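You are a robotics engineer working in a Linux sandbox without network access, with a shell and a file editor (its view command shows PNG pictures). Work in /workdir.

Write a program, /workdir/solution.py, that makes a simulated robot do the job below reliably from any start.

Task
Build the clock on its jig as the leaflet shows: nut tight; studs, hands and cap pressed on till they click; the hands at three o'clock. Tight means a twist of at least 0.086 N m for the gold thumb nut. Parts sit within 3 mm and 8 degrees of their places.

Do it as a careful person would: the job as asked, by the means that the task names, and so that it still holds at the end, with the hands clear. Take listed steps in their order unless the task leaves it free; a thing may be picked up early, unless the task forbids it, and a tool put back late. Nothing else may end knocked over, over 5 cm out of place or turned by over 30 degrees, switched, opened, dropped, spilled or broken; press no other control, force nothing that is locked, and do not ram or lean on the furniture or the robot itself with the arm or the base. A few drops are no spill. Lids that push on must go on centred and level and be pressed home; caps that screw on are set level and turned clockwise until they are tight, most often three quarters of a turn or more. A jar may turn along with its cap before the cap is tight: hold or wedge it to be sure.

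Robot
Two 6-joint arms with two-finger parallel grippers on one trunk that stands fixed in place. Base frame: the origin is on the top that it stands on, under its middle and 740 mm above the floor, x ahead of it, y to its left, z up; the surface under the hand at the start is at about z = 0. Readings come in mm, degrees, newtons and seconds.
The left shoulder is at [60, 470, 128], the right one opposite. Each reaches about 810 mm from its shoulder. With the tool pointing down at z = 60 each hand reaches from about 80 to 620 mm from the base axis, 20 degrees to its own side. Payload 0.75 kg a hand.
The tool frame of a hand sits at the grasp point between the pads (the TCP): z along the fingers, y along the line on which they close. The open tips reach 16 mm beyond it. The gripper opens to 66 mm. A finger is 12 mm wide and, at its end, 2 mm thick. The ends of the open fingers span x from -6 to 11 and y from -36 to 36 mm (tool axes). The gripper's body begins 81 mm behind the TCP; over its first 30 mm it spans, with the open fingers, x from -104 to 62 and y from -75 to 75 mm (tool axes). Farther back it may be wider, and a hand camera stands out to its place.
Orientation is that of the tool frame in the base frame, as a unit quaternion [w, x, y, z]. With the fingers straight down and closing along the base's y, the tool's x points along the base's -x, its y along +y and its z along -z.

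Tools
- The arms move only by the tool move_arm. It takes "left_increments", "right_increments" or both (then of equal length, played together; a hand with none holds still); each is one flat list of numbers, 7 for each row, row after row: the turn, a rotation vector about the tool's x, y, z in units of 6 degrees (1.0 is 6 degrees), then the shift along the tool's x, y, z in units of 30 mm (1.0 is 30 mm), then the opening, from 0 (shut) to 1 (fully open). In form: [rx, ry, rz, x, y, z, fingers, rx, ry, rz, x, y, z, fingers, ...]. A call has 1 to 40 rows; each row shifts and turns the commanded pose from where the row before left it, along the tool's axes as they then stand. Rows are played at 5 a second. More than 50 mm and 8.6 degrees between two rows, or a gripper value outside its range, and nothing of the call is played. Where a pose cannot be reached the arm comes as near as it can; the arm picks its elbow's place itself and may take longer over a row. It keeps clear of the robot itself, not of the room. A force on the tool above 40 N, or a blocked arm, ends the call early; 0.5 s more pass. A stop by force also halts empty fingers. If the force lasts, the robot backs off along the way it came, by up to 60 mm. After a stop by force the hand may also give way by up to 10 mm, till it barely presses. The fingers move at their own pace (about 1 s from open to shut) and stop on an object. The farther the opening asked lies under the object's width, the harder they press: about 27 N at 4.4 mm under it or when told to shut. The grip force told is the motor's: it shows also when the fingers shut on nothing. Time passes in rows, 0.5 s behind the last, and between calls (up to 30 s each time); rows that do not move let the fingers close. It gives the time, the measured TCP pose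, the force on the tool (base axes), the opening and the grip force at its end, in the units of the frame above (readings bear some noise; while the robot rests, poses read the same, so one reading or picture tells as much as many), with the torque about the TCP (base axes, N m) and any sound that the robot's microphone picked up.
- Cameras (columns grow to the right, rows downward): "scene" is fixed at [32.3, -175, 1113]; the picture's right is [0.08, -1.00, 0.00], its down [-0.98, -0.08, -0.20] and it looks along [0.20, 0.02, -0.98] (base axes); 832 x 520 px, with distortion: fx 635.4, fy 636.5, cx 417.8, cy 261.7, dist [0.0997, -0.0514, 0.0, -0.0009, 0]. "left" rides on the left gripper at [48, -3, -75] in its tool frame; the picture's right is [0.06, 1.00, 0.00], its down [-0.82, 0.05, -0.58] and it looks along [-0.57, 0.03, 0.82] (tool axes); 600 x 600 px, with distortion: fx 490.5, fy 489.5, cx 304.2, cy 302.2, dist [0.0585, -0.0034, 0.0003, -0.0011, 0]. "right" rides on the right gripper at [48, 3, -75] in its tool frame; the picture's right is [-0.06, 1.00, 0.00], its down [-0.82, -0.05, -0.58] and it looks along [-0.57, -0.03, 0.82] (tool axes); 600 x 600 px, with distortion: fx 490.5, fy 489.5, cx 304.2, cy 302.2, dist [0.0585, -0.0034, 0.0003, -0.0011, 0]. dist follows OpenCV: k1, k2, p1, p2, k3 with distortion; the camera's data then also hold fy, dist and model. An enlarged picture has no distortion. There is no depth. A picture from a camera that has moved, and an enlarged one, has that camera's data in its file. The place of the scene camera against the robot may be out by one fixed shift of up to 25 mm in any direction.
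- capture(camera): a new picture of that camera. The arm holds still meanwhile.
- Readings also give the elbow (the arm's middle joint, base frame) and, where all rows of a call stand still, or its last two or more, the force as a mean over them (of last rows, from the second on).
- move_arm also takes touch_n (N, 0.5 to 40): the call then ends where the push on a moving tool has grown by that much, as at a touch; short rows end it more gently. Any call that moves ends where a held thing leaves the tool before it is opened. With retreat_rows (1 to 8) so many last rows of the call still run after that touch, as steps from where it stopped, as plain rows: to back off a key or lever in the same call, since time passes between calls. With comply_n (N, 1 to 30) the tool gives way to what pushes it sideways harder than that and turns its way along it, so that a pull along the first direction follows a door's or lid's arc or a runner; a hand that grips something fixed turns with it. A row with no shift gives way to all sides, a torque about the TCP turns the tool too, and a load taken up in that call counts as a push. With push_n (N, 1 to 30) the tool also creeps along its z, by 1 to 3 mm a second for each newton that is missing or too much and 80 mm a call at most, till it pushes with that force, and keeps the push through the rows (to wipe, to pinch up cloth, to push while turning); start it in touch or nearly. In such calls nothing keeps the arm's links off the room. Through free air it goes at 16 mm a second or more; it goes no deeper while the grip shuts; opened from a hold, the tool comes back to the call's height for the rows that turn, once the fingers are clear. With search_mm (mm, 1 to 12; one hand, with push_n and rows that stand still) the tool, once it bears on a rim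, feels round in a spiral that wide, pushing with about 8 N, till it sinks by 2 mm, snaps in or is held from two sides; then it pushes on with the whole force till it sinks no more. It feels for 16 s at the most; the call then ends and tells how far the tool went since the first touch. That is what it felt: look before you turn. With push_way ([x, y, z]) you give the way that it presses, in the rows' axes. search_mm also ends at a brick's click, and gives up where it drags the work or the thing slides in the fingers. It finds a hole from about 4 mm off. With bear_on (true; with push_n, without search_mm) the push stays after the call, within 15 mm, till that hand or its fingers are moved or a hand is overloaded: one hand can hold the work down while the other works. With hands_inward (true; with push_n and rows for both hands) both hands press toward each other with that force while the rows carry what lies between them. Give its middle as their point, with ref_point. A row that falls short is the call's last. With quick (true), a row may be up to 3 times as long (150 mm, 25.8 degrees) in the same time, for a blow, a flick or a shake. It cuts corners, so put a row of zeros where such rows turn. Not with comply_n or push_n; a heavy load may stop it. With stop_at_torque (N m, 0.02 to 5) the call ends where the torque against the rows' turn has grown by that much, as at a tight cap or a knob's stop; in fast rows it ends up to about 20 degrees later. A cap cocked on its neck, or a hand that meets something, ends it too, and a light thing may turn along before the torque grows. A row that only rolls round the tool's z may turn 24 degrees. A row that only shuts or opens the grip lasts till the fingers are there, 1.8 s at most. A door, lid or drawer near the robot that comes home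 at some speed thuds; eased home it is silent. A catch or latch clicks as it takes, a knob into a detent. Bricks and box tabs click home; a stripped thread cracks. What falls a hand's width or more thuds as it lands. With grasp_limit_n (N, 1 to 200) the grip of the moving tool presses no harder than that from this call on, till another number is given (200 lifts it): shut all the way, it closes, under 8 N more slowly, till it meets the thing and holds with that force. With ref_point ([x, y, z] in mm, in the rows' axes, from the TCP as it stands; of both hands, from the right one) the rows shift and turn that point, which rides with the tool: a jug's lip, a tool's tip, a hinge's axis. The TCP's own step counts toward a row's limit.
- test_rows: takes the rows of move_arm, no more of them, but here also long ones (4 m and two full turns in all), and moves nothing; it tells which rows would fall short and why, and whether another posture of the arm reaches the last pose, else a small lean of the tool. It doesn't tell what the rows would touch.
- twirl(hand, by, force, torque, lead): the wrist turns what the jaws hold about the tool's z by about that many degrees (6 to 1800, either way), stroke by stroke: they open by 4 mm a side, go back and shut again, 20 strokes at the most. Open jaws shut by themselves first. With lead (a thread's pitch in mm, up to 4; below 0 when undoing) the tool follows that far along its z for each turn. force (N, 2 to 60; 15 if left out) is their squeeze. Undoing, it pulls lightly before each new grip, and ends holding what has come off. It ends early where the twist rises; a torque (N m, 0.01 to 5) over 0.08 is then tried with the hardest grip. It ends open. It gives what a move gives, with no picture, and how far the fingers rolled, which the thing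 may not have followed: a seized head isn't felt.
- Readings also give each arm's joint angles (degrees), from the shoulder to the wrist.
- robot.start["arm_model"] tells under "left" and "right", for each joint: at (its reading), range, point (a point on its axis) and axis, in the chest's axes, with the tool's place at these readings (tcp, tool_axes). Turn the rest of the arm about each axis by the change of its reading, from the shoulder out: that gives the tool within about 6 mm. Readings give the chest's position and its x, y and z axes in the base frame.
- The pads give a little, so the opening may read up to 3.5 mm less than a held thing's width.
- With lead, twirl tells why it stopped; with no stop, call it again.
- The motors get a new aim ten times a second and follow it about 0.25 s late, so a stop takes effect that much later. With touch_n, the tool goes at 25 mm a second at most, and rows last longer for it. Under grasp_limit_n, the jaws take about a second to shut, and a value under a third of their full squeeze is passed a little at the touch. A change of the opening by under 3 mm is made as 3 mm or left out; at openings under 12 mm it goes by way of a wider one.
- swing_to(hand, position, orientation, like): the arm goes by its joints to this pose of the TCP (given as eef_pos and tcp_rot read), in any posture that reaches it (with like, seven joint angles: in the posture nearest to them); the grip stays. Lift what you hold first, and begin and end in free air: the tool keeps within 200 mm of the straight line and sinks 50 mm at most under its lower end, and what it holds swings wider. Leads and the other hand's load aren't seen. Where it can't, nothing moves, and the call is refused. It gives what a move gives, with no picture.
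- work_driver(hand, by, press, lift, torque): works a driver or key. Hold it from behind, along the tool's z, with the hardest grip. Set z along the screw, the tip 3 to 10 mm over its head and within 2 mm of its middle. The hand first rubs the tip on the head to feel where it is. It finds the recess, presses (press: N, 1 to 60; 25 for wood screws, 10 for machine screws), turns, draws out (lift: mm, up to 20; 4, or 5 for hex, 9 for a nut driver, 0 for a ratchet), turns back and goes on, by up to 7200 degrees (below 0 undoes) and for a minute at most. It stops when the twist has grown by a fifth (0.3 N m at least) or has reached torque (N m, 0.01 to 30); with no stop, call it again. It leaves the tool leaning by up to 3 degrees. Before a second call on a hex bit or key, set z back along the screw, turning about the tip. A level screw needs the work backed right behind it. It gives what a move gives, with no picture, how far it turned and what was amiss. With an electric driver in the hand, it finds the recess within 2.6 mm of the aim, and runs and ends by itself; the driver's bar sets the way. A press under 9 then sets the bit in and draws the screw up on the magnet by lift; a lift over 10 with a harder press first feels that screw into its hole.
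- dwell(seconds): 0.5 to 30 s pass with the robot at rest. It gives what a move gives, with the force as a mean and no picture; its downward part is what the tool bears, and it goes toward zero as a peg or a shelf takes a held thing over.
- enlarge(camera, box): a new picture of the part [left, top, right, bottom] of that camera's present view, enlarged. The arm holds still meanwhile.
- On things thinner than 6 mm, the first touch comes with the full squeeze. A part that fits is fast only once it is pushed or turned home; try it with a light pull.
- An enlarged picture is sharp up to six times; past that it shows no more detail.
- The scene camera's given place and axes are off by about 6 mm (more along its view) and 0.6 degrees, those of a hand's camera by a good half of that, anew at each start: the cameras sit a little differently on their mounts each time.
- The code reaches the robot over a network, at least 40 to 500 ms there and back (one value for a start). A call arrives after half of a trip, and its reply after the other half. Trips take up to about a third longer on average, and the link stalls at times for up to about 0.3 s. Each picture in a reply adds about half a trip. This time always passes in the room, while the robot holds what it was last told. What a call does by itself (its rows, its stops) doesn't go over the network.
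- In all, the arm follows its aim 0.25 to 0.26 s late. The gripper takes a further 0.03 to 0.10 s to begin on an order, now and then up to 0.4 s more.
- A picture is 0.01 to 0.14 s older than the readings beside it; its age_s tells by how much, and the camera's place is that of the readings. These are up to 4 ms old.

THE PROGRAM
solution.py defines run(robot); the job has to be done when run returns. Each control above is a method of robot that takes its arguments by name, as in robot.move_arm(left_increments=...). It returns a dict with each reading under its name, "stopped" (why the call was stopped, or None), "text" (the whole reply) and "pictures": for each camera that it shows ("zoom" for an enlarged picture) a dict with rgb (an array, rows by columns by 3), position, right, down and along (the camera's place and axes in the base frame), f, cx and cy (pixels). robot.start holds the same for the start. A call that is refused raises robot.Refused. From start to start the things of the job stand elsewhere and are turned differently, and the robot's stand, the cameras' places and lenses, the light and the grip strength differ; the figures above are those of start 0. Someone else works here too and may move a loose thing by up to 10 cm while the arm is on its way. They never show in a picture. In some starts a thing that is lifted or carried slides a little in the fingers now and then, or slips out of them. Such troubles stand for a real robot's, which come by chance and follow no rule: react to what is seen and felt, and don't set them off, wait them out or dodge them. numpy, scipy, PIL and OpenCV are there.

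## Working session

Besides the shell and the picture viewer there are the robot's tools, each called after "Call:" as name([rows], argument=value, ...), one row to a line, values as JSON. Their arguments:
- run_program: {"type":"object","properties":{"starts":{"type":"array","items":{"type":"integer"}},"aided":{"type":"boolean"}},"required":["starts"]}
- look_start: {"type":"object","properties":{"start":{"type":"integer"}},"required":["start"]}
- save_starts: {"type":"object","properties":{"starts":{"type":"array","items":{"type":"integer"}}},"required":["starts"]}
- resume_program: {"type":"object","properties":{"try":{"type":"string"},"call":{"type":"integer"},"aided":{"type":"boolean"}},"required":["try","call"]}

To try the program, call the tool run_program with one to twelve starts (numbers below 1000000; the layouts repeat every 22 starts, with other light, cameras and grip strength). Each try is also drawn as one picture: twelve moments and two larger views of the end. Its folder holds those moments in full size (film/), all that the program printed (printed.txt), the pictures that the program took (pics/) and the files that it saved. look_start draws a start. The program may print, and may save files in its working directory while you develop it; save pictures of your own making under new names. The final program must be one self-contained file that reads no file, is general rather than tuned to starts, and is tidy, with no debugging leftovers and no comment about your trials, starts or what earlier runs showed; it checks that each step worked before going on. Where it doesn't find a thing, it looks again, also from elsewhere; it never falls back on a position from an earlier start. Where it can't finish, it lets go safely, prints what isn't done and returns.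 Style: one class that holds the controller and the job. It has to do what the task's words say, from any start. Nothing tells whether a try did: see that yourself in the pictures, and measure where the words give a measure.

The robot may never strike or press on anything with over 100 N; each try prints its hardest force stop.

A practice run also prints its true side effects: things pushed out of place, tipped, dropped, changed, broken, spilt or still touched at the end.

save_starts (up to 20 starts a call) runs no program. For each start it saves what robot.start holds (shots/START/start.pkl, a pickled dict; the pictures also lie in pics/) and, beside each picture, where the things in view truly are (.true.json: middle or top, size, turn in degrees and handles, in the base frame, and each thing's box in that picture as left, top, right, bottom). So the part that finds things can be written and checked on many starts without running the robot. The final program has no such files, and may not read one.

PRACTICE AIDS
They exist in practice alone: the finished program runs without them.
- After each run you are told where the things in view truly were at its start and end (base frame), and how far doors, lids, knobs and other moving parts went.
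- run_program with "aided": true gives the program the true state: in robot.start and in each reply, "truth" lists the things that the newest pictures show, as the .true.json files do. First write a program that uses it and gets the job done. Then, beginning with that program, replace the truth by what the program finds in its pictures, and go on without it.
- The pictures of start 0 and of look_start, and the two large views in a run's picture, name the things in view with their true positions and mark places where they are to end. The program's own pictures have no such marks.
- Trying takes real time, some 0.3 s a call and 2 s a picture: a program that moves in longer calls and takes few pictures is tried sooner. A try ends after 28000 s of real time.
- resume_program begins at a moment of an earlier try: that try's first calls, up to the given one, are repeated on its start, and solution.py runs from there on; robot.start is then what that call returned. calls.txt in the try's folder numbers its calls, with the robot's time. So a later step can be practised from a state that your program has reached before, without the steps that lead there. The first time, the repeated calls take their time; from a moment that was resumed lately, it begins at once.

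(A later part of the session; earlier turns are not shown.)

```bash
cd /workdir && cat src/b_shapes.py src/c_vision.py
```

```text
# ------------------------------------------------------------------------------------- outlines
# An outline is an array of edge points.  A row holds the place, the edge's direction, and the mix of
# red, green and blue that grows from the edge's left to its right (zeros where either may be).
# A shape is a function that gives a thing's outline as seen from an eye in the thing's own frame.

ANY = np.zeros(3)
DARK = np.ones(3) / 3
LIGHT = -DARK
BLACK = np.array([0.0, 0.3, 0.7])
BLUE = np.array([0.9, 0.0, -0.4])
GOLD = np.array([-0.55, 0.0, 0.7])
RED = np.array([-0.5, 0.7, 0.0])
WOOD = np.array([-0.5, 0.0, 0.8])

NEST_Z = 26.0           # floor of the jig's nest
POST_Z = 44.0           # tops of the jig's posts, on which the dial lies
POSTS = [rz(60 * k) @ (80.5, 0, 0) for k in range(6)]
PIN = np.array([85.0, 0, 0])
STAND_Z = 40.0          # the dial's underside on its stand
DIAL_R, DIAL_H, HOLE_RING = 88.0, 6.0, 67.0
CASE_H, THREAD_TOP, SHAFT_TOP = 16.0, 38.0, 61.0
MAT_Z = 11.0

# The thin white rings of the dial's pattern: middle, half axes, turn, third harmonic in per cent.
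RINGS = [(-38.98, -0.45, 10.44, 15.51, 169.8, -1.0, 1.4), (-19.08, 37.35, 8.28, 10.56, 101.4, -0.8, -2.1),
         (-13.47, -37.18, 9.80, 11.72, 26.4, -0.4, -0.1), (-0.06, -1.99, 13.35, 17.95, 43.4, 0.2, -0.5),
         (21.94, 29.34, 12.20, 13.03, 48.2, 0.0, 0.1), (28.84, -32.03, 9.76, 12.88, 93.7, -1.1, 1.8)]


def kind(radius, side, height, colour, bore=0.0, blade=(), peg=0.0):
    """A small round part.  Its frame lies in the middle of its underside (a stud's peg is below that),
    side is the height of its upright wall, and a blade is given by (length, half width) along x."""
    return SimpleNamespace(radius=radius, side=side, height=height, colour=colour, bore=bore, blade=blade, peg=peg)


KINDS = {
    "rubber washer": kind(13.0, 4.0, 4.0, BLACK, bore=4.3),
    "steel washer": kind(14.5, 1.6, 1.6, ANY, bore=4.3),
    "nut": kind(12.0, 9.6, 10.0, GOLD, bore=4.3),
    "gold stud": kind(8.9, 9.5, 12.0, GOLD, peg=5.0),
    "pearl stud": kind(6.5, 9.5, 12.0, LIGHT, peg=5.0),
    "hour hand": kind(7.5, 8.0, 8.0, RED, bore=2.5, blade=((10, 3.7), (30.4, 6.0), (42.6, 0.4))),
    "minute hand": kind(7.0, 8.0, 8.0, LIGHT, bore=1.7, blade=((10, 2.4), (44, 3.6), (61.5, 0.4))),
    "cap": kind(6.0, 8.6, 10.0, BLACK),
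}

# The places of the kit's mat, from its middle.
POCKETS = [("rubber washer", (30, 72, 20), 0), ("steel washer", (30, 18, 20), 0), ("nut", (30, -34, MAT_Z), 0),
           ("hour hand", (85, 72, MAT_Z), -90), ("minute hand", (115, -70, MAT_Z), 90), ("cap", (60, -78, MAT_Z), 0)]
STUD_POCKETS = [(x, y, MAT_Z) for x in (-23, -69, -115) for y in (72, 24, -24, -72)]


def line(a, b, count, colour=ANY):
    a, b = np.asarray(a, float), np.asarray(b, float)
    along = (np.arange(count)[:, None] + 0.5) / count
    return np.c_[a + along * (b - a), np.tile(np.r_[(b - a) / norm(b - a), colour], (count, 1))]


def arc(centre, radius, count, colour=ANY, start=0.0, end=360.0):
    angle = np.radians(start + (end - start) * (np.arange(count) + 0.5) / count)
    cos, sin, zero = np.cos(angle), np.sin(angle), np.zeros(count)
    return np.c_[centre + radius * np.c_[cos, sin, zero], -sin, cos, zero, np.tile(colour, (count, 1))]


def moved(T, outline):
    return np.c_[apply(T, outline[:, :3]), outline[:, 3:6] @ T[:3, :3].T, outline[:, 6:]]


def placed(T, shape):
    return lambda eye: moved(T, shape(apply(inv(T), eye)))


def joined(shapes):
    return lambda eye: np.vstack([shape(eye) for shape in shapes])


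def drum(eye, radius, low, high, colour, count=12, centre=np.zeros(3), far=True, near=True):
    """Outline of an upright cylinder: its sides, the far rim of its top and the near rim of its foot."""
    towards = heading(eye - centre)
    half = np.degrees(np.arccos(min(radius / max(norm((eye - centre)[:2]), 1e-6), 0.999)))
    foot, top = centre + (0, 0, low), centre + (0, 0, high)
    left, right = (rz(towards + angle) @ (radius, 0, 0) for angle in (half, -half))
    parts = [line(foot + left, top + left, count // 3, colour), line(top + right, foot + right, count // 3, colour)]
    if far:
        parts.append(arc(top, radius, count, colour, towards + half, towards + 360 - half))
    if near:
        parts.append(arc(foot, radius, count, colour, towards - half, towards + half))
    return np.vstack(parts)


def slab(eye, half_x, half_y, low, high, colour, count, rounding=0.0, near=True):
    """Outline of a flat box with rounded edges."""
    sides = []
    for k in range(4):
        R = rz(90 * k)
        out, along = (half_y, half_x) if k % 2 else (half_x, half_y)
        x, _, z = R.T @ eye
        axis = np.array([out - rounding, 0, low + rounding if x > out else high - rounding])
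        edge = axis + rounding * np.array([z - axis[2], 0, axis[0] - x]) / np.hypot(x - axis[0], z - axis[2])
        if near or x <= out:
            sides.append(line(R @ (edge + (0, 4 - along, 0)), R @ (edge + (0, along - 4, 0)), count, colour))
    return np.vstack(sides)


def not_behind(outline, eye, centre, radius):
    """The points of an outline that a level disc doesn't hide."""
    points = outline[:, :3]
    part = (centre[2] - points[:, 2]) / (eye[2] - points[:, 2])
    crossing = points + part[:, None] * (eye - points)
    return outline[(part < 0) | (norm((crossing - centre)[:, :2], axis=1) > radius)]


def finger_outline(width):
    parts = []
    for side in (1, -1):
        mirror = np.array([1, side, 1])
        outer, near, far = (np.array([x, width / 2 + y, TIP]) for x, y in ((5, 1.86), (5, -0.1), (-5, -0.1)))
        back, flank = np.array([0.198, 0.444, -1]), np.array([-0.363, 0.102, -1])
        for a, b, count in ((outer + 28 * back, outer + back, 24), (near - (1, 0, 0), far + (1, 0, 0), 10),
                            (far + flank, far + 40 * flank, 24)):
            parts.append(line(a * mirror, b * mirror, count, side * DARK))
    return np.vstack(parts)


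def finger_corners(width, side):
    return np.array([(x + slope * back, side * (width / 2 + y + rise * back), TIP - back) for back in (0, 62)
                     for x, slope in ((5.5, 0.198), (-5.5, -0.363)) for y, rise in ((-0.1, 0.102), (1.9, 0.444))])


def jig_shape(eye):
    parts = [slab(eye, 95.3, 95.3, 0, 7, WOOD, 28), drum(eye, 2.2, POST_Z + 4, POST_Z + 9.2, RED, 9, PIN, near=False)]
    parts += [arc(rz(90 * k) @ (82.5, 82.5, 8), 3.9, 12, -WOOD) for k in range(4)]
    parts += [arc(post + (0, 0, POST_Z + 0.3), 6.9, 12) for post in POSTS[1:]]
    return np.vstack(parts)


def shaft_shape(eye, above=CASE_H):
    """The movement's stepped shaft from a height up."""
    steps = ((3.9, CASE_H, THREAD_TOP - 1, GOLD), (2.5, THREAD_TOP + 1, 46, LIGHT), (1.7, 48, 54, GOLD), (1, 56, 60, ANY))
    return np.vstack([drum(eye, radius, max(low, above), high, colour, 18, far=False, near=low == above)
                      for radius, low, high, colour in steps if high > above + 2])


def movement_shape(eye, near=True):
    """The hanger points along x."""
    return np.vstack([slab(eye, 28, 28, 0, CASE_H, DARK, 16, 2.5, near), shaft_shape(eye)])


def nested_shape(eye):
    return movement_shape(eye, near=False)


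def hole_place(hour):
    return rz(-30 * hour) @ (HOLE_RING, 0, DIAL_H)


def ring_outline(ring, scale, colour, count=24):
    x, y, a, b, angle, cos3, sin3 = ring

    def at(t):
        size = scale * (1 + (cos3 * np.cos(3 * t) + sin3 * np.sin(3 * t)) / 100)
        return np.c_[a * size * np.cos(t), b * size * np.sin(t), 0 * t] @ rz(angle).T + (x, y, DIAL_H)

    around = np.arange(count) * 2 * np.pi / count
    ahead = at(around + 1e-4) - at(around)
    return np.c_[at(around), ahead / norm(ahead, axis=1)[:, None], np.tile(colour, (count, 1))]


DIAL_FACE = np.vstack(
    [arc(np.array([0, 0, DIAL_H]), DIAL_R, 160, DARK, 3, 357), line((81, 3.3, DIAL_H), (88, 3.3, DIAL_H), 3, DARK),
     line((88, -3.3, DIAL_H), (81, -3.3, DIAL_H), 3, DARK)]
    + [arc(hole_place(hour), 3.18 if hour % 3 else 4.4, 12, LIGHT) for hour in range(12)]
    + [ring_outline(ring, scale, colour) for ring in RINGS for scale, colour in ((1.06, LIGHT), (0.94, DARK))])


def dial_shape(eye):
    """The notch, at twelve o'clock, points along x."""
    return DIAL_FACE


def part_shape(name, count=18):
    part = KINDS[name]

    def shape(eye):
        parts = [drum(eye, part.radius, 0, part.side, part.colour, count)]
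        if part.blade:
            parts.append(arc(np.array([0, 0, part.height]), part.bore, 10, DARK))
            corners = [(x, -y, 1) for x, y in part.blade] + [(x, y, 1) for x, y in part.blade[::-1]]
            blade = np.vstack([line(corners[k], corners[k + 1], count // 2, part.colour) for k in (0, 1, 3, 4)])
            parts.append(not_behind(blade, eye, (0, 0, part.height), part.radius + 1))
        return np.vstack(parts)

    return shape


def mat_shape(eye):
    return slab(eye, 145, 100, 0, MAT_Z, BLUE, 30)


# ------------------------------------------------------------------------------------- pictures

def new_view(picture):
    left, _, right = np.linalg.svd(np.array([picture["right"], picture["down"], picture["along"]], float).T)
    image = cv2.GaussianBlur(picture["rgb"].astype(np.float32), (0, 0), 0.9)
    return SimpleNamespace(
        image=image * (170 / max(np.percentile(image, 95), 85)), camera=pose(left @ right, picture["position"]),
        focal=np.array([picture["f"], picture.get("fy", picture["f"])]), centre=np.array([picture["cx"], picture["cy"]]),
        lens=np.array(picture.get("dist", np.zeros(5)), float), hidden=np.zeros(image.shape[:2], np.uint8))


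def pixels(view, points):
    """Where points, given in the camera's frame, show."""
    depth = np.maximum(points[..., 2], 1)
    x, y = points[..., 0] / depth, points[..., 1] / depth
    k1, k2, p1, p2 = view.lens[:4]
    r2 = np.minimum(x * x + y * y, 1)
    k = 1 + k1 * r2 + k2 * r2 * r2
    return np.stack([x * k + 2 * p1 * x * y + p2 * (r2 + 2 * x * x),
                     y * k + p1 * (r2 + 2 * y * y) + 2 * p2 * x * y], -1) * view.focal + view.centre


def sample(image, at):
    at = at.astype(np.float32)
    return cv2.remap(image, at[..., 0], at[..., 1], cv2.INTER_LINEAR, borderMode=cv2.BORDER_REPLICATE)


def in_sight(view, at):
    inside = (at > 3).all(1) & (at < np.array(view.hidden.shape[::-1]) - 4).all(1)
    return inside & (sample(view.hidden, at[None])[0] == 0)


def hide(view, points, margin=5):
    """Leaves the hull of some points, given in the camera's frame, out of all later fits."""
    hull = cv2.convexHull(np.round(np.clip(pixels(view, points), -5000, 5000)).astype(np.int32))
    cv2.fillPoly(view.hidden, [hull], 255)
    cv2.polylines(view.hidden, [hull], True, 255, 2 * margin)


def from_above(view, low, high, grain):
    """The view as a camera in the same place would have it that looks straight down on the bench
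    between the corners low and high, with grain mm to a pixel."""
    eye = view.camera[:3, 3]
    x, y = np.meshgrid(np.arange(high[0], low[0], -grain), np.arange(high[1], low[1], -grain), indexing="ij")
    at = pixels(view, apply(inv(view.camera), np.stack([x, y, 0 * x], -1)))
    outside = ((at < 1) | (at > np.array(view.hidden.shape[::-1]) - 2)).any(2)
    return SimpleNamespace(
        image=sample(view.image, at), camera=pose(rz(-90) @ rx(180), eye), focal=np.full(2, eye[2] / grain),
        centre=np.array([high[1] - eye[1], high[0] - eye[0]]) / grain, lens=np.zeros(5),
        hidden=np.maximum(sample(view.hidden, at), 255 * outside.astype(np.uint8)))


def drawn(view, T, outline):
    """Pixels and normals of an outline whose frame is at T in the camera's frame."""
    at = pixels(view, apply(T, outline[:, :3]))
    along = pixels(view, apply(T, outline[:, :3] + 0.05 * outline[:, 3:6])) - at
    return at, along[:, ::-1] * (-1, 1) / (norm(along, axis=1)[:, None] + 1e-12)


def pixel_rates(view, locate, x, outline):
    """How the outline's pixels change with each element of x: points by 2 by elements."""
    at = [pixels(view, apply(locate(x + step), outline[:, :3])) for step in np.vstack([0 * x, 1e-3 * np.eye(len(x))])]
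    return np.stack(at[1:] - at[0], -1) / 1e-3


def slopes(view, stride):
    """The colour gradients of a view at a coarser grain, evened out in strength."""
    image = cv2.GaussianBlur(view.image, (0, 0), 0.6 * stride)[::stride, ::stride]
    slope = np.concatenate([cv2.Sobel(image, -1, 1, 0), cv2.Sobel(image, -1, 0, 1)], 2) / 8
    slope /= np.sqrt((slope ** 2).sum(2, keepdims=True) / 3 + 16)
    return (slope * (view.hidden[::stride, ::stride, None] == 0)).astype(np.float32)


def match_map(slope, at, normals, colours, reach):
    """How well an outline matches at every shift of up to reach pixels."""
    at = np.round(at).astype(int)
    use = (at >= -reach).all(1) & (at < np.array(slope.shape[1::-1]) + reach).all(1)
    if not use.any():
        return np.zeros((2 * reach + 1, 2 * reach + 1), np.float32)
    at, weights = at[use], (normals[use, :, None] * colours[use, None]).reshape(-1, 6)
    low, high = at.min(0), at.max(0) + 1
    stamp = np.zeros((high[1] - low[1], high[0] - low[0], 6), np.float32)
    np.add.at(stamp, (at[:, 1] - low[1], at[:, 0] - low[0]), weights)
    area = np.zeros((stamp.shape[0] + 2 * reach, stamp.shape[1] + 2 * reach, 6), np.float32)
    first = np.maximum(low - reach, 0)
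    piece = slope[first[1]:high[1] + reach, first[0]:high[0] + reach]
    x, y = first - low + reach
    area[y:y + piece.shape[0], x:x + piece.shape[1]] = piece
    return sum(cv2.matchTemplate(area[..., k:k + 3].copy(), stamp[..., k:k + 3].copy(), cv2.TM_CCORR) for k in (0, 3))


def rough_steps(view, shape, locate, prior, most=3):
    """The likeliest steps within the prior, by a search over shifts and the main other changes of the outline."""
    zero = np.zeros(len(prior))
    outline = shape(inv(locate(zero))[:3, 3])
    seen = in_sight(view, drawn(view, locate(zero), outline)[0])
    if seen.sum() < 8 or not outline[:, 6:].any():
        return [zero], 8
    root = np.linalg.cholesky(prior)
    rates = pixel_rates(view, locate, zero, outline[seen]) @ root
    common = rates.mean(0)
    reach = 3 * np.linalg.svd(common)[1][0]
    if reach < 5:
        return [zero], 5
    to_step = np.linalg.pinv(common, 1e-3)
    rest = (rates @ (np.eye(len(prior)) - to_step @ common)).reshape(-1, len(prior)) / np.sqrt(seen.sum())
    _, sizes, modes = np.linalg.svd(rest, full_matrices=False)
    stride = 3 if reach > 40 else 2
    slope, reach = slopes(view, stride), int(min(reach, 150) / stride) + 1
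    counts = [min(int(size / stride * 1.5 + 0.3), limit) for size, limit in zip(sizes, (4, 2, 1))]
    found = []
    for amounts in itertools.product(*(np.arange(-n, n + 1) * 2.5 / (n + 0.5) for n in counts)):
        step = np.array(amounts) @ modes[:3]
        scores = match_map(slope, *(a / b for a, b in zip(drawn(view, locate(root @ step), outline), (stride, 1))),
                           outline[:, 6:], reach)
        _, score, _, where = cv2.minMaxLoc(scores)
        found.append((score, root @ (step + to_step @ (np.array(where) - reach) * stride)))
    found.sort(key=lambda entry: -entry[0])
    return [step for _, step in found[:most]], 2 * stride + 1


def edge_offsets(view, at, normals, colours, reach):
    """How far along its normal the nearest fitting edge lies from each point, and whether there is one."""
    pitch = max(0.5, reach / 12)
    way = np.arange(-reach - 2 * pitch, reach + 2.1 * pitch, pitch)
    across = at[:, None] + normals[:, None] * way[:, None]
    profile = sum(sample(view.image, across + side * normals[:, None, ::-1] * (1, -1)) for side in (-1.5, 0, 1.5)) / 3
    slope = (profile[:, 2:] - profile[:, :-2]) / (2 * pitch)
    strength = np.where(colours.any(1)[:, None], (slope * colours[:, None]).sum(2), np.sqrt((slope ** 2).mean(2)))
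    before, here, after, way = strength[:, :-2], strength[:, 1:-1], strength[:, 2:], way[2:-2]
    peaks = (here >= before) & (here > after) & (here > 1.8)
    best = np.argmax(peaks * np.sqrt(np.abs(here)) * np.exp(-0.5 * (way / reach) ** 2), 1)
    pick = np.arange(len(at)), best
    fine = 0.5 * (before - after)[pick] / np.minimum((before - 2 * here + after)[pick], -1e-6)
    return way[best] + pitch * np.clip(fine, -1, 1), peaks[pick]


def refine(view, shape, locate, prior, step, reach):
    """Draws the outline onto the nearest edges.  The share of its points that end on one is the fit's match."""
    stiffness = inv(prior)
    for reach in (reach, reach, 0.7 * reach, 3, 2.5, 2.5):
        outline = shape(inv(locate(step))[:3, 3])
        at, normals = drawn(view, locate(step), outline)
        seen = in_sight(view, at)
        offsets, found = edge_offsets(view, at, normals, outline[:, 6:], reach)
        rates = np.einsum("pi,pik->pk", normals, pixel_rates(view, locate, step, outline))
        change = np.zeros(len(step))
        for width in (reach, reach / 2, reach / 2.5):
            weights = (found & seen) / (1 + ((offsets - rates @ change) / width) ** 2) ** 2
            information = rates.T @ (rates * weights[:, None]) + stiffness
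            change = np.linalg.solve(information, rates.T @ (weights * offsets) - stiffness @ step)
        step = step + change
    on_edge = found & seen & (abs(offsets - rates @ change) < 1.2)
    return SimpleNamespace(step=step, covariance=inv(information), match=on_edge.sum() / max(seen.sum(), 16),
                           surprise=np.sqrt(step @ stiffness @ step), at=at[seen], on_edge=on_edge[seen])


def align(view, shape, locate, prior):
    """Fits a shape to a view.  locate(step) is its pose in the camera's frame, prior the step's covariance."""
    steps, reach = rough_steps(view, shape, locate, prior)
    return max((refine(view, shape, locate, prior, step, reach) for step in steps),
               key=lambda fit: fit.on_edge.sum() - fit.surprise ** 2 / 2)


def fit_pose(view, shape, guess, prior):
    """Fits a shape near a guessed pose, in the frame in which the view's camera is given."""
    to_camera = inv(view.camera)
    fit = align(view, shape, lambda step: to_camera @ nudge(guess, step), prior)
    fit.pose = nudge(guess, fit.step)
    return fit


def scan(view, shape, height, low, high, yaws, grain, doubt=0, most=4, lying=np.eye(4)):
    """Fits of the likeliest places of a shape anywhere between the corners low and high, the best first."""
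    above = from_above(view, np.subtract(low, 60 * grain), np.add(high, 60 * grain), grain)
    slope, to_camera = slopes(above, 1), inv(above.camera)
    middle, half = np.r_[np.add(low, high) / 2, height], np.subtract(high, low) / 2
    pitch = grain * (1 - height / above.camera[2, 3])
    reach = int(max(half) / pitch)
    way = (reach - np.arange(2 * reach + 1)) * pitch
    maps = []
    for yaw in yaws:
        T = to_camera @ pose(rz(yaw), middle) @ lying
        outline = shape(inv(T)[:3, 3])
        maps.append(match_map(slope, *drawn(above, T, outline), outline[:, 6:], reach))
    scores, turns = np.max(maps, 0) * np.outer(abs(way) <= half[0], abs(way) <= half[1]), np.argmax(maps, 0)
    fits = []
    for _ in range(most):
        _, score, _, (column, row) = cv2.minMaxLoc(scores)
        cv2.circle(scores, (column, row), 10, 0, -1)
        guess = pose(rz(yaws[turns[row, column]]), middle + (way[row], way[column], 0)) @ lying
        fits.append(fit_pose(view, shape, guess, spread(grain, grain, doubt, 0, 0, 4 * (len(yaws) > 1))))
        fits[-1].score = score / len(outline)
    return sorted(fits, key=lambda fit: -fit.match * fit.score)
```

```bash
cd /workdir && cat src/d_control.py
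```

```text
# -------------------------------------------------------------------------------------- the job

class Unfinished(Exception):
    """A step of the job could not be done."""


class ClockBuilder:
    """The controller and the job."""

    def __init__(self, robot):
        self.robot, self.reply = robot, robot.start
        self.right, self.left = self.new_arm("right", 1), self.new_arm("left", -1)
        doubts = {"right": ARM_DOUBT, "left": ARM_DOUBT, "scene": np.array([15, 15, 18, 0.6, 0.6, 0.6]),
                  **{name: np.zeros(6) for name in ("jig", "mat", "dial", "movement")}}
        ends = np.cumsum([len(doubt) for doubt in doubts.values()])
        self.slots = {name: np.arange(end - len(doubt), end) for (name, doubt), end in zip(doubts.items(), ends)}
        self.errors = np.zeros(ends[-1])
        self.covariance = spread(*np.concatenate(list(doubts.values())))
        self.anchors = {}
        self.scene = self.scene_view(robot.start["pictures"]["scene"])
        self.parts = []
        self.stand = None

    def new_arm(self, name, side):
        arm = SimpleNamespace(name=name, side=side, opening=OPEN, lag=np.zeros((2, 6)), busy=None)
        arm.command = self.reading(arm)
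        arm.lens = inv(arm.command) @ new_view(self.reply["pictures"][name]).camera
        arm.lens_doubt = spread(3, 3, 3.5, 0.45, 0.45, 0.45)
        return arm

    # ---------------------------------------------------------------------------------- readings

    def reading(self, arm):
        w, x, y, z = self.reply[arm.name + "_tcp_rot"]
        return pose(Rotation.from_quat((x, y, z, w)).as_matrix(), self.reply[arm.name + "_eef_pos"])

    def angles(self, arm):
        """The joint angles, made finer by the tool's reading."""
        q = np.delete(self.reply[arm.name + "_joint angles"], 2)
        J = jacobian(q, arm.side)
        return q + np.linalg.solve(J.T @ J + np.eye(6), J.T @ gap(self.reading(arm), links(q, arm.side)[-1]))

    def width(self, arm):
        return self.reply[arm.name + "_gripper_width"]

    def tool(self, arm):
        """Where the tool truly is."""
        return nudge(self.reading(arm), arm_error(self.angles(arm), arm.side, self.errors[self.slots[arm.name]]))

    def angles_for(self, arm, T, near=np.zeros(6)):
        """What the joints read when the tool truly is at T."""
        q = posture(T, arm.side, near)
        for _ in range(3):
            q = posture(nudge(T, -arm_error(q, arm.side, self.errors[self.slots[arm.name]])), arm.side, q)
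        return q

    # ------------------------------------------------------------------------------------ moving

    def play(self, arm, path, opening=None, learn=0.5, **options):
        """Leads the joints along a path.  The commands run ahead by what the joints trail them, and what is
        left over at the end is learnt for each way of each joint."""
        arm.opening = arm.opening if opening is None else opening
        start = last = self.angles(arm)
        rows = []
        for q in path:
            way = np.clip((q - last) / 0.05, -1, 1)
            shares = np.array([1 + way, 1 - way]) / 2
            aim, last = links(q + trail(q, arm.side, way) + (shares * arm.lag).sum(0), arm.side)[-1], q
            step = gap(aim, arm.command)
            count = int(max(norm(step[:3]) / 49, norm(step[3:]) / 8.5)) + 1
            for _ in range(count):
                axes = arm.command[:3, :3].T
                rows.append(np.r_[axes @ step[3:] / count / 6, axes @ step[:3] / count / 30, arm.opening / OPEN])
                arm.command = nudge(arm.command, step / count)
        stopped = False
        while rows and not stopped:
            self.reply = self.robot.move_arm(**{arm.name + "_increments": np.ravel(rows[:40]).tolist()}, **options)
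            stopped, rows = bool(self.reply["stopped"]) or "out of reach" in self.reply["text"], rows[40:]
        q = self.angles(arm)
        arm.lag *= np.exp(-abs(q - start)[:3].max() / 60)
        if stopped:
            arm.command = self.reading(arm)
        else:
            arm.lag += learn * shares * np.clip(last - q, -0.5, 0.5)
        self.loosen(arm, q - start)
        return not stopped

    def loosen(self, arm, turned):
        """What is known of the joints' play fades as they turn."""
        slots = self.slots[arm.name][-6:]
        kept = np.exp(-(abs(turned) + 0.2 * abs(turned).max()) / 30)
        self.errors[slots] *= kept
        self.covariance[slots] *= kept[:, None]
        self.covariance[:, slots] *= kept
        self.covariance[slots, slots] += (1 - kept ** 2) * PLAY ** 2

    def straight(self, arm, start, goal, near, pace):
        step = gap(goal, start)
        count = int(max(norm(step[:3]) / pace, norm(step[3:]) / min(pace / 2, 7.5))) + 1
        path = [near]
        for k in range(count):
            path.append(self.angles_for(arm, nudge(start, step * (k + 1) / count), path[-1]))
        return path[1:]

    def move(self, arm, goal, pace=15, **options):
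        """Moves in a straight line, by pace mm a row."""
        return self.play(arm, self.straight(arm, self.tool(arm), goal, self.angles(arm), pace), **options)

    def settle(self, arm, goal, within=0.5, tries=6):
        """Corrects the tool's place by the first three joints till it is within a distance of the goal."""
        for _ in range(tries):
            off, q = tips_of(goal) - tips_of(self.tool(arm)), self.angles(arm)
            if norm(gap(goal, self.tool(arm))[3:]) > 1.2 or norm(off) > 8:
                self.move(arm, goal, 8)
            elif norm(off * (1, 1, 0.6)) > within:
                self.play(arm, [q + np.r_[np.linalg.solve(jacobian(q, arm.side)[:3, :3], off), 0, 0, 0]])
            else:
                break

    def swing(self, arm, goal):
        x, y, z, w = Rotation.from_matrix(goal[:3, :3]).as_quat()
        self.reply = self.robot.swing_to(hand=arm.name, position=goal[:3, 3].tolist(), orientation=[w, x, y, z])
        arm.command = goal

    def fingers(self, arm, opening, **options):
        arm.opening = opening
        self.reply = self.robot.move_arm(**{arm.name + "_increments": [0] * 6 + [opening / OPEN]}, **options)
        return self.width(arm)

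    def travel(self, arm, goal, height=105, opening=None, pace=40):
        """Goes up till the finger tips are at a height, across by the joints, and down."""
        for _ in range(3):
            start, q = self.tool(arm), self.angles(arm)
            routes = []
            for level in height + np.array([0, 30, 70, 130]):
                up, over = (raised(T, max(level - tips_of(T)[2], 0)) for T in (start, goal))
                first, last = self.angles_for(arm, up, q), self.angles_for(arm, over, posture(goal, arm.side))
                across = self.sweep(arm, first, last, level, pace)
                ends = min(self.room(arm, first), self.room(arm, last), 15)
                routes.append((min(self.room(arm, at) for at in across) - ends, up, across, over))
                if routes[-1][0] > -3:
                    break
            _, up, across, over = max(routes, key=lambda route: route[0])
            rise = self.straight(arm, start, up, q, 0.7 * pace) if up[2, 3] > start[2, 3] + 1 else []
            if self.play(arm, rise + across + self.straight(arm, over, goal, across[-1], 0.5 * pace), opening, 0):
                return
            height = tips_of(self.tool(arm))[2] + 30
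        raise Unfinished("the %s arm was stopped on its way" % arm.name)

    def sweep(self, arm, first, last, level, pace):
        """Rows from one posture to another along which the finger tips stay above a level."""
        fine = np.linspace(first, last, 21)
        tools = [links(q, arm.side)[-1] for q in fine]
        steps = np.array([gap(A, B) for A, B in zip(tools[1:], tools)])
        rows = np.r_[0, np.cumsum(np.max([norm(steps[:, :3], axis=1) / pace, norm(steps[:, 3:], axis=1) / 7.7,
                                          np.full(20, abs(last - first).max() / 20 / 10)], 0))]
        level = min(level, tips_of(tools[0])[2], tips_of(tools[-1])[2])
        path = []
        for share in np.interp(np.linspace(0, rows[-1], int(rows[-1]) + 2)[1:], rows, np.linspace(0, 1, 21)):
            q = first + share * (last - first)
            q[1] += max(level - tips_of(links(q, arm.side)[-1])[2], 0) / min(jacobian(q, arm.side)[2, 1], -2)
            path.append(q)
        return path

    def room(self, arm, q):
        """The least distance of the arm from the things around it and from the ends of its joints."""
        at, radii = arm_balls(q, arm.side)
        jig, dial, movement = (self.where(name)[:3, 3] for name in ("jig", "dial", "movement"))
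        x, y, z = (at - (jig[0], jig[1], 0)).T
        other = self.left if arm is self.right else self.right
        leaflets = np.maximum((158 - x) * 0.85 + z * 0.53, np.minimum(abs(y + 5) - 222, 480 - y))
        distances = [z + 3, y + 402, 380 - x, leaflets, from_block(at, shift(jig[0], jig[1] + 600), 165, 255, 18),
                     from_post(at, np.zeros(2), 22, 2000), from_post(at, np.zeros(2), 50, 70),
                     from_post(at, jig, 88, 54), from_post(at, jig, 4, 86), from_block(at, self.where("jig"), 95, 95, 8),
                     from_block(at, self.where("mat"), 145, 100, 30), from_post(at, self.stand, 36, STAND_Z + 2),
                     from_post(at, shoulder(arm.side), 105, 30), from_post(at, shoulder(arm.side), 70, 170),
                     from_post(at, shoulder(other.side), 105, 450)]
        if arm.busy != "dial":
            distances.append(from_post(at, dial, DIAL_R, dial[2] + DIAL_H))
        if arm.busy != "movement":
            distances += [from_post(at, movement, 45, movement[2] + CASE_H), from_post(at, movement, 4, movement[2] + SHAFT_TOP)]
        chain = links(q, arm.side)
        beside = apply(inv(chain[2]), at[:11]) - np.outer(np.clip(apply(inv(chain[2]), at[:11])[:, 0], 0, 260), (1, 0, 0))
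        return min((np.min(distances, 0) - radii).min(), (norm(beside, axis=1) - radii[:11] - 25).min(),
                   2 * np.minimum(q - JOINT_RANGE[:, 0], JOINT_RANGE[:, 1] - q).min())

    def ease(self, arm, *tools):
        """How well the arm can take these tool poses; below 0 it can't."""
        postures = [posture(T, arm.side) for T in tools]
        return min(min(self.room(arm, q), 2 * (abs(q[4]) - 8), 25) for q in postures)

    # ------------------------------------------------------------------------------------ seeing

    def where(self, name, errors=None):
        return nudge(self.anchors[name], (self.errors if errors is None else errors)[self.slots[name]])

    def believe(self, name, T, *doubts):
        """Forgets where a thing was, and takes it to be near T."""
        slots = self.slots[name]
        self.anchors[name], self.errors[slots] = T, 0
        self.covariance[slots], self.covariance[:, slots] = 0, 0
        self.doubt(name, *doubts)

    def doubt(self, name, *doubts):
        self.covariance[np.ix_(self.slots[name], self.slots[name])] += spread(*doubts)

    def mounted(self, picture, source, mount):
        view = new_view(picture)
        given = view.camera
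        view.source, view.mount = source, lambda errors: mount(given, errors[self.slots[source]])
        view.camera = view.mount(self.errors)
        return view

    def scene_view(self, picture):
        return self.mounted(picture, "scene", nudge)

    def overlook(self, point=None, radius=0):
        """A picture of the scene camera: all of it, or enlarged around a point."""
        if point is None:
            return self.scene_view(self.robot.capture(camera="scene")["pictures"]["scene"])
        seen = apply(inv(self.scene.mount(self.errors)), point)
        size = np.array(self.scene.hidden.shape[::-1])
        half = size * np.clip(radius * self.scene.focal[0] / seen[2] / size[1], 1 / 12, 1 / 2)
        middle = np.clip(pixels(self.scene, seen), half, size - half)
        box = [int(round(edge)) for edge in np.r_[middle - half, middle + half]]
        return self.scene_view(self.robot.enlarge(camera="scene", box=box)["pictures"]["zoom"])

    def look(self, arm):
        """A picture of the hand's camera, with the fingers left out."""
        self.reply = {**self.reply, **self.robot.capture(camera=arm.name)}
        reading, q, lens = self.reading(arm), self.angles(arm), arm.lens
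        view = self.mounted(self.reply["pictures"][arm.name], arm.name,
                            lambda _, errors: nudge(reading, arm_error(q, arm.side, errors)) @ lens)
        for side in (1, -1):
            hide(view, apply(inv(lens), finger_corners(self.width(arm), side)))
        return view

    def observe(self, view, name, shape, least=0.45):
        """Fits a thing to a view and learns from the fit where it is and how the camera's carrier errs."""
        def seen(errors):
            return inv(view.mount(errors)) @ self.where(name, errors)

        guess, rates = seen(self.errors), np.zeros((6, len(self.errors)))
        for slot in np.r_[self.slots[view.source], self.slots[name]]:
            rates[:, slot] = gap(seen(self.errors + 0.01 * (np.arange(len(self.errors)) == slot)), guess) / 0.01
        prior = (rates @ self.covariance @ rates.T + spread(0.12, 0.12, 0.12, 0.15, 0.15, 0.1)
                 + 0.003 ** 2 * np.outer(*[np.r_[guess[:3, 3], 0, 0, 0]] * 2))
        fit = align(view, shape, lambda step: nudge(guess, step), prior)
        if fit.match < least or fit.surprise > 7:
            return False
        gain = self.covariance @ rates.T @ inv(prior)
        change = gain @ fit.step
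        self.errors += gain @ (gap(nudge(guess, fit.step), seen(self.errors + change)) + rates @ change)
        self.covariance -= gain @ (prior - fit.covariance) @ gain.T
        self.covariance = (self.covariance + self.covariance.T) / 2
        view.camera = view.mount(self.errors)
        return True

    def calibrate(self, arm):
        """Finds where the hand's camera sits from how the fingers show in it."""
        for opening in (OPEN, 14, 36):
            width = self.fingers(arm, opening)
            view = new_view(self.robot.capture(camera=arm.name)["pictures"][arm.name])
            fit = align(view, lambda eye: finger_outline(width), lambda step: inv(nudge(arm.lens, step)), arm.lens_doubt)
            if fit.match > 0.5:
                arm.lens, arm.lens_doubt = nudge(arm.lens, fit.step), fit.covariance + spread(0.1, 0.1, 0.3, 0, 0, 0)
```

```bash
cd /workdir && cat src/e_job.py src/z_dev.py mk.py ed.py o.sh; cat x4.py
```

```text
    # ------------------------------------------------------------------------------------ survey

    def mat_and_parts(self):
        return joined([mat_shape] + [placed(part.pose, part_shape(part.name, 12)) for part in self.parts if part.on == "mat"])

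    def search(self, view, name, shape, height, yaws):
        """Finds a thing anywhere on the bench, then looks at it more closely."""
        fit = scan(view, shape, height, (80, -580), (680, 280), yaws, 2, 10)[0]
        if fit.match < 0.45:
            return False
        self.believe(name, pose(fit.pose[:3, :3], (*fit.pose[:2, 3], height)), 30, 30, 0, 0, 0, 4)
        return self.observe(view, name, shape, 0.4)

    def survey(self):
        for name, place, yaw in POCKETS + [("pearl stud", place, 0) for place in STUD_POCKETS]:
            self.parts.append(SimpleNamespace(name=name, on="mat", pose=pose(rz(yaw), place)))
        view = self.scene
        for name, shape, height, yaws, radius in (("dial", dial_shape, STAND_Z, range(0, 360, 5), 100),
                                                  ("jig", jig_shape, 0, range(-12, 13, 2), 125),
                                                  ("mat", self.mat_and_parts(), 0, range(-30, 31, 3), 170)):
            if not self.search(view, name, shape, height, yaws):
                raise Unfinished("the %s was not found" % name)
            close = self.overlook(self.where(name)[:3, 3], radius)
            self.observe(close, name, shape)
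            view.camera = view.mount(self.errors)
        self.sort_studs(close)
        self.stand = self.where("dial")[:3, 3]
        self.find_movement(view)
        for arm in (self.right, self.left):
            self.swing(arm, tool_at((300, -380 * arm.side, 190), 20 * arm.side))
            self.calibrate(arm)

    def sort_studs(self, view):
        """The four yellowest studs are the gold ones."""
        studs = [part for part in self.parts if part.name == "pearl stud"]
        tops = np.array([apply(inv(view.camera) @ self.where("mat") @ stud.pose, (0, 0, 10)) for stud in studs])
        red, _, blue = sample(cv2.blur(view.image, (9, 9)), pixels(view, tops)[None])[0].T
        for index in np.argsort(blue / (red + 1))[:4]:
            studs[index].name = "gold stud"

    def find_movement(self, view):
        if not self.search(view, "movement", movement_shape, 0, range(0, 90, 6)):
            raise Unfinished("the movement was not found")
        close = self.overlook(self.where("movement")[:3, 3], 70)
        self.doubt("movement", 1, 1, 5, 0, 0, 1)
        self.observe(close, "movement", movement_shape)
        found = self.where("movement")

        def hanger(turned):
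            T = inv(close.camera) @ found @ pose(rz(turned))
            on, *beside = (sample(close.image, pixels(close, apply(T, [[(x, y, 1) for x in range(40, 49) for y in ys]])))[0].mean(0)
                           for ys in ((-7, 7), (14, 16), (-14, -16)))
            return min(abs(np.log(on / off)).mean() + 3 * np.log(on / off) @ (-1, 0, 1) for off in beside)

        self.anchors["movement"] = self.anchors["movement"] @ pose(rz(max((0, 90, 180, 270), key=hanger)))

    def learn_arm(self, arm, name, shape, views):
        """Looks at a known thing from several sides, which shows the errors of the arm."""
        for yaw, lean, distance in views:
            self.travel(arm, backed(tool_at((*self.where(name)[:2, 3], 40), yaw, lean), distance), opening=OPEN)
            self.observe(self.look(arm), name, shape)

    def park(self, arm):
        self.travel(arm, tool_at((300, -380 * arm.side, 170), 20 * arm.side))

    # ---------------------------------------------------------------------------------- movement

    def movement_grip(self, yaw, lean):
        return tool_at(apply(self.where("movement"), (0, 0, 28)), yaw, lean) @ shift(z=3)

    def seat_movement(self):
        def merit(option):
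            arm, yaw, lean = option
            arm.busy = "movement"
            take = self.movement_grip(yaw, lean)
            put = raised(self.where("jig"), NEST_Z) @ inv(self.where("movement")) @ take
            return self.ease(arm, take, put) + lean / 10

        arm, yaw, lean = max(itertools.product((self.right, self.left), range(-180, 180, 10), (0, -20, -35, -45, -55)), key=merit)
        say('plan', arm.name, yaw, lean, merit((arm, yaw, lean)))
        self.travel(arm, backed(self.movement_grip(yaw, lean), 80), opening=OPEN)
        self.doubt("movement", 2, 2, 2, 0, 0, 2)
        self.observe(self.look(arm), "movement", movement_shape)
        self.move(arm, backed(self.movement_grip(yaw, lean), 25))
        self.observe(self.look(arm), "movement", movement_shape)
        self.move(arm, self.movement_grip(yaw, lean), 10, opening=30)
        self.observe(self.look(arm), "movement", movement_shape)
        self.settle(arm, self.movement_grip(yaw, lean))
        self.fingers(arm, 0)
        grip = inv(self.tool(arm)) @ self.where("movement")
        self.move(arm, raised(self.tool(arm), 20))
        fit = fit_pose(self.look_in_hand(arm), movement_shape, grip, spread(2, 1, 2, 3, 5, 3))
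        say('held', fit.match, fit.step)
        nest = raised(self.where("jig"), NEST_Z)
        self.travel(arm, raised(nest, 30) @ inv(fit.pose), 110)
        self.observe(self.look(arm), "jig", jig_shape)
        fit = fit_pose(self.look_in_hand(arm), movement_shape, grip, spread(2, 1, 2, 3, 5, 3))
        say('held', fit.match, fit.step)
        grip = fit.pose
        self.settle(arm, raised(nest, 12) @ inv(grip))
        self.believe("movement", self.tool(arm) @ grip, 3, 3, 2, 2, 2, 3)
        self.observe(self.overlook(nest[:3, 3], 110), "movement", movement_shape, 0.3)
        self.look(arm)
        self.move(arm, nest @ inv(grip), 5, learn=0)
        self.look(arm)
        self.fingers(arm, 30)
        self.move(arm, backed(self.tool(arm), 70), opening=OPEN)
        self.believe("movement", nest, 2, 2, 1, 2, 2, 3)
        view = self.look(arm)
        self.observe(view, "jig", jig_shape)
        self.observe(view, "movement", movement_shape)
        self.park(arm)
        view = self.overlook(nest[:3, 3], 110)
        self.observe(view, "jig", jig_shape)
        self.observe(view, "movement", movement_shape)
        self.left.busy = self.right.busy = None

    # -------------------------------------------------------------------------------------- dial

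    @staticmethod
    def tipped(side, angle, pivot):
        """The dial with its rim raised at one side, about a line that lies beyond its middle."""
        return pose(rz(side)) @ shift(-pivot) @ pose(ry(-angle)) @ shift(pivot) @ pose(rz(-side))

    @staticmethod
    def rim_grip(side, roll):
        return tool_at(rz(side) @ (DIAL_R - 24, 0, DIAL_H / 2), side + 180, -90, roll)

    def plan_dial(self):
        def merit(option):
            arm, side, roll = option
            arm.busy = "dial"
            take = raised(self.where("dial") @ self.tipped(side, 16, 25) @ self.rim_grip(side, roll), -4)
            put = raised(self.where("jig"), 64) @ self.tipped(side, 11, 0) @ self.rim_grip(side, roll)
            tools = take, take @ shift(z=-45), put, put @ shift(z=-45)
            return self.ease(arm, *tools) + self.ease(arm, *(raised(T, 14) for T in tools)) / 4 + 2 * (15 <= side % 60 <= 45)

        best = max(itertools.product((self.left, self.right), range(0, 360, 5), (90, -90)), key=merit)
        say('plan', best[0].name, best[1:], merit(best))
        return best

    # ------------------------------------------------------------------------------- small parts

    def take(self, part, yaw, lean, depth):
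        arm, kind_ = self.right, KINDS[part.name]
        shape = part_shape(part.name)

        def grip():
            return tool_at(apply(self.where("mat") @ part.pose, (0, 0, depth)), yaw, lean)

        self.travel(arm, backed(grip(), 35), opening=OPEN)
        self.observe(self.look(arm), "mat", self.mat_and_parts())
        self.move(arm, backed(grip(), 14), 8, opening=2 * kind_.radius + 14)
        self.settle(arm, backed(grip(), 14), 1.5)
        view = self.look(arm)
        self.observe(view, "mat", self.mat_and_parts())
        fit = fit_pose(view, shape, self.where("mat") @ part.pose, spread(1, 1, 0, 0, 0, 3 * bool(kind_.blade)))
        say('part', fit.match, fit.step)
        part.pose = inv(self.where("mat")) @ fit.pose
        self.move(arm, backed(grip(), 1), 5)
        self.settle(arm, grip(), 0.6)
        self.look(arm)
        self.fingers(arm, 0)
        held = inv(self.tool(arm)) @ self.where("mat") @ part.pose
        say('grip', held[:3, 3])
        part.on = "hand"
        self.move(arm, raised(self.tool(arm), 25), 6)
        fit = fit_pose(self.look_in_hand(arm), shape, held, spread(1.5, 1, 0.5, 1, 3, 0))
        say('held', fit.match, fit.step, fit.pose[:3, 3])
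        return fit.pose

    def look_in_hand(self, arm):
        view = self.look(arm)
        view.camera = arm.lens
        return view

    def build(self):
        self.survey()
        self.learn_arm(self.left, "dial", dial_shape, [(-60, 0, 90), (-130, -35, 90), (0, -35, 90)])
        self.park(self.left)
        self.learn_arm(self.right, "dial", dial_shape, [(60, 0, 90), (0, -35, 90)])
        self.learn_arm(self.right, "jig", jig_shape, [(-40, -35, 120), (45, 0, 120)])
        self.park(self.right)
        mark(self, 'surveyed')
        self.seat_movement()


def run(robot):
    ClockBuilder(robot).build()


# ======================================================================= development hooks
import sys, pickle, time, base64, zlib, traceback, inspect
np.set_printoptions(suppress=True, linewidth=220, precision=2)
DEV = SimpleNamespace(calls=0, log=[], fits=[], out=None, job=None)
def say(*a):
    print(DEV.calls, *a, file=DEV.out); DEV.out.flush()
def show(T):
    return '%s y%.1f t%.1f' % (T[:3, 3].round(1), yaw_of(T), tilt_of(T))
class Spy:
    def __init__(s, robot):
        s._r = robot; s.start = robot.start; s.Refused = robot.Refused; s.keep('start', {}, robot.start)
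    def keep(s, name, k, r):
        DEV.log.append((name, k, {a: ({c: {d: e for d, e in p.items() if d != 'rgb'} for c, p in b.items()} if a == 'pictures' else b) for a, b in r.items()}))
    def __getattr__(s, name):
        def call(**k):
            r = getattr(s._r, name)(**k); DEV.calls += 1; s.keep(name, k, r)
            extra = [l for l in r['text'].split('\n') if not l.startswith(('time_s', 'left_', 'right_', 'chest', 'right joints', 'left joints', 'hardest', 'stops so far'))]
            if name not in ('capture', 'enlarge') and (extra or r['stopped']): say('   !!', name, r['stopped'], extra)
            return r
        return call
_align = align
def align(view, shape, locate, prior):
    fit = _align(view, shape, locate, prior); DEV.fit = fit
    DEV.fits.append((getattr(view, 'call', DEV.calls), fit.at.astype(np.float16), fit.on_edge)); return fit
_new_view = new_view
def new_view(p):
    v = _new_view(p); v.call = DEV.calls; return v
def _wrap(name, after):
    f = getattr(ClockBuilder, name)
    def g(self, *a, **k):
        r = f(self, *a, **k); after(self, r, *a, **k); return r
    setattr(ClockBuilder, name, g)
def _obs(self, r, view, name, *a, **k):
    f = DEV.fit; say('see', view.source, name, r, 'm%.2f n%d s%.1f' % (f.match, len(f.at), f.surprise), f.step.round(1), show(self.where(name)))
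def _play(self, r, arm, path, *a, **k):
    who = [f.function for f in inspect.stack(0)[2:6] if f.function not in ('g', 'move')][:2]
    e = gap(self.reading(arm), links(path[-1], arm.side)[-1]); T = self.tool(arm)
    say('%.0fs' % self.reply['time_s'], '/'.join(who), arm.name[0], 'n%d' % len(path), 'tips', tips_of(T).round(1), 'err', e[:3].round(1), '%.1f' % norm(e[3:]), 'F', np.round(self.reply[arm.name + '_contact_force']).astype(int), 'w', self.width(arm),
        *(('q', self.angles(arm).round().astype(int), 'dq', path[-1] - self.angles(arm), 'lag', arm.lag[:, :3].ravel()) if VERBOSE else ()))
    DEV.log[-1][2]['dev'] = dict(side=arm.side, command=arm.command.copy(), q=self.angles(arm), aim=path[-1], free=k.get('free', True))
_wrap('observe', _obs); _wrap('play', _play)
_wrap('calibrate', lambda self, r, arm: say('lens', arm.name, gap(arm.lens, np.eye(4)), 'm%.2f' % DEV.fit.match, DEV.fit.step))
_wrap('fingers', lambda self, r, arm, o, **k: say('fingers', o, '->', r, self.reply[arm.name + '_gripper_force']))
def mark(self, tag):
    d = {k: v for k, v in self.__dict__.items() if k not in ('robot', 'reply', 'scene')}
    d['scene_pic'] = DEV.scene_pic
    pickle.dump(d, open('state_%s.pkl' % tag, 'wb')); say('MARK', tag, 'cpu %.0f' % time.process_time())
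    pickle.dump((DEV.log, DEV.fits), open('log.pkl', 'wb'))
def restore(robot, blob):
    self = ClockBuilder.__new__(ClockBuilder); self.__dict__.update(pickle.loads(zlib.decompress(base64.b64decode(blob))))
    self.robot, self.reply = robot, robot.start; DEV.scene_pic = self.__dict__.pop('scene_pic')
    self.scene = self.scene_view({**DEV.scene_pic, 'rgb': np.zeros((520, 832, 3), np.uint8)})
    return self
def run(robot):
    DEV.out = open('out.txt', 'w'); robot = Spy(robot)
    try:
        if STATE: self = restore(robot, STATE)
        else:
            DEV.scene_pic = DEV.log[0][2]['pictures']['scene']; self = ClockBuilder(robot)
        DEV.job = self
        main(self); mark(self, 'end')
    except Exception:
        say(traceback.format_exc()); print(traceback.format_exc()[-600:])
    finally:
        pickle.dump((DEV.log, DEV.fits), open('log.pkl', 'wb'))
def main(self): self.build()
STATE = None; VERBOSE = False
import sys,glob,base64,zlib
# mk.py [final] [exp=file] [state=run/tag]
o=dict(a.split('=') if '=' in a else (a,1) for a in sys.argv[1:])
s=''.join(open(f).read() for f in sorted(glob.glob('src/[a-y]_*.py')))
open('lib.py','w').write(s)
if 'final' not in o:
    s+=open('src/z_dev.py').read()
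    if 'exp' in o: s+=open(o['exp']).read()
    if 'state' in o:
        r,t=o['state'].split('/'); s+='\nSTATE = %r\n'%base64.b64encode(zlib.compress(open(glob.glob(f'runs/{r}*/state_{t}.pkl')[0],'rb').read())).decode()
compile(s,'s','exec'); open('solution.py','w').write(s)
def sub(f,a,b,n=1):
    f=[x for x in __import__('glob').glob('src/%s_*.py'%f)][0]; s=open(f).read(); assert s.count(a)>=1,('missing',a); assert n!=1 or s.count(a)==1,('many',a); open(f,'w').write(s.replace(a,b))
def fn(f,name,new):
    """replace a function or method (up to the next def/section at the same indent)"""
    import re
    f=[x for x in __import__('glob').glob('src/%s_*.py'%f)][0]; s=open(f).read()
    m=re.search(r'^( *)def %s\('%name,s,re.M); assert m,name
    e=re.compile(r'^ {0,%d}\S'%len(m.group(1)),re.M).search(s,s.index('\n',m.start())); end=e.start() if e else len(s)
    tail=s[m.start():end]; tail=tail[len(tail.rstrip()):]
    open(f,'w').write(s[:m.start()]+(new.strip('\n').rstrip()+tail if new.strip() else '')+s[end:])
#!/bin/bash
# o.sh run [from] [to]
awk -v a=${2:-0} -v b=${3:-99999} '($1+0>=a && $1+0<=b) || $1 !~ /^[0-9]+$/' runs/$1*/out.txt | sed 's/  */ /g; s/\[ /[/g; s/ \]/]/g' | cut -c1-220
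def main(self):
    self.believe('movement', raised(self.where('jig'), NEST_Z), .6, .6, 0, 0, 0, 1)
    R = self.right; self.travel(R, tool_at(self.where('jig')[:3, 3] + (-40, -150, 110), 75, -45), opening=OPEN)
    arm, side, roll = self.plan_dial()
    G = self.rim_grip(side, roll)
    take = lambda: self.where("dial") @ self.tipped(side, 16, 25) @ G
    out = lambda d, up: shift(*(rz(side + yaw_of(self.where('dial'))) @ (d, 0, up))) @ take()
    self.travel(arm, out(40, 45), opening=OPEN)
    self.observe(self.look(arm), 'dial', dial_shape)
    self.move(arm, out(35, 12), 8); self.observe(self.look(arm), 'dial', dial_shape)
    self.move(arm, out(28, -4), 6); self.look(arm)
    self.move(arm, out(0, -4), 6); self.look(arm); self.look(R)
    mark(self, 'rim')
    self.move(arm, take(), 1, opening=0, learn=0); self.fingers(arm, 0); self.look(arm); self.look(R)
    self.move(arm, raised(self.tool(arm), 30), 6); self.look(arm); self.look(R)
    self.believe('dial', self.tool(arm) @ inv(G), 4, 4, 5, 4, 4, 3)
    self.observe(self.overlook(self.where('dial')[:3, 3], 105), 'dial', dial_shape)
    grip = inv(self.where('dial')) @ self.tool(arm); say('grip', gap(pose(rz(-side)) @ grip, pose(rz(-side)) @ G))
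    over = lambda z, a: raised(self.where('jig'), z) @ self.tipped(side, a, 0) @ grip
    self.move(arm, raised(self.where('dial') @ grip, 25))
    self.move(arm, over(108, 5), 20)
    self.move(arm, over(94, 5), 5)
    self.believe('dial', self.tool(arm) @ inv(grip), 4, 4, 3, 2, 2, 3)
    self.observe(self.overlook(self.where('dial')[:3, 3], 125), 'dial', dial_shape); self.look(arm); self.look(R)
    grip = inv(self.where('dial')) @ self.tool(arm); say('grip', gap(pose(rz(-side)) @ grip, pose(rz(-side)) @ G), show(self.where('jig')))
    self.x = (arm, side, roll, grip)
```

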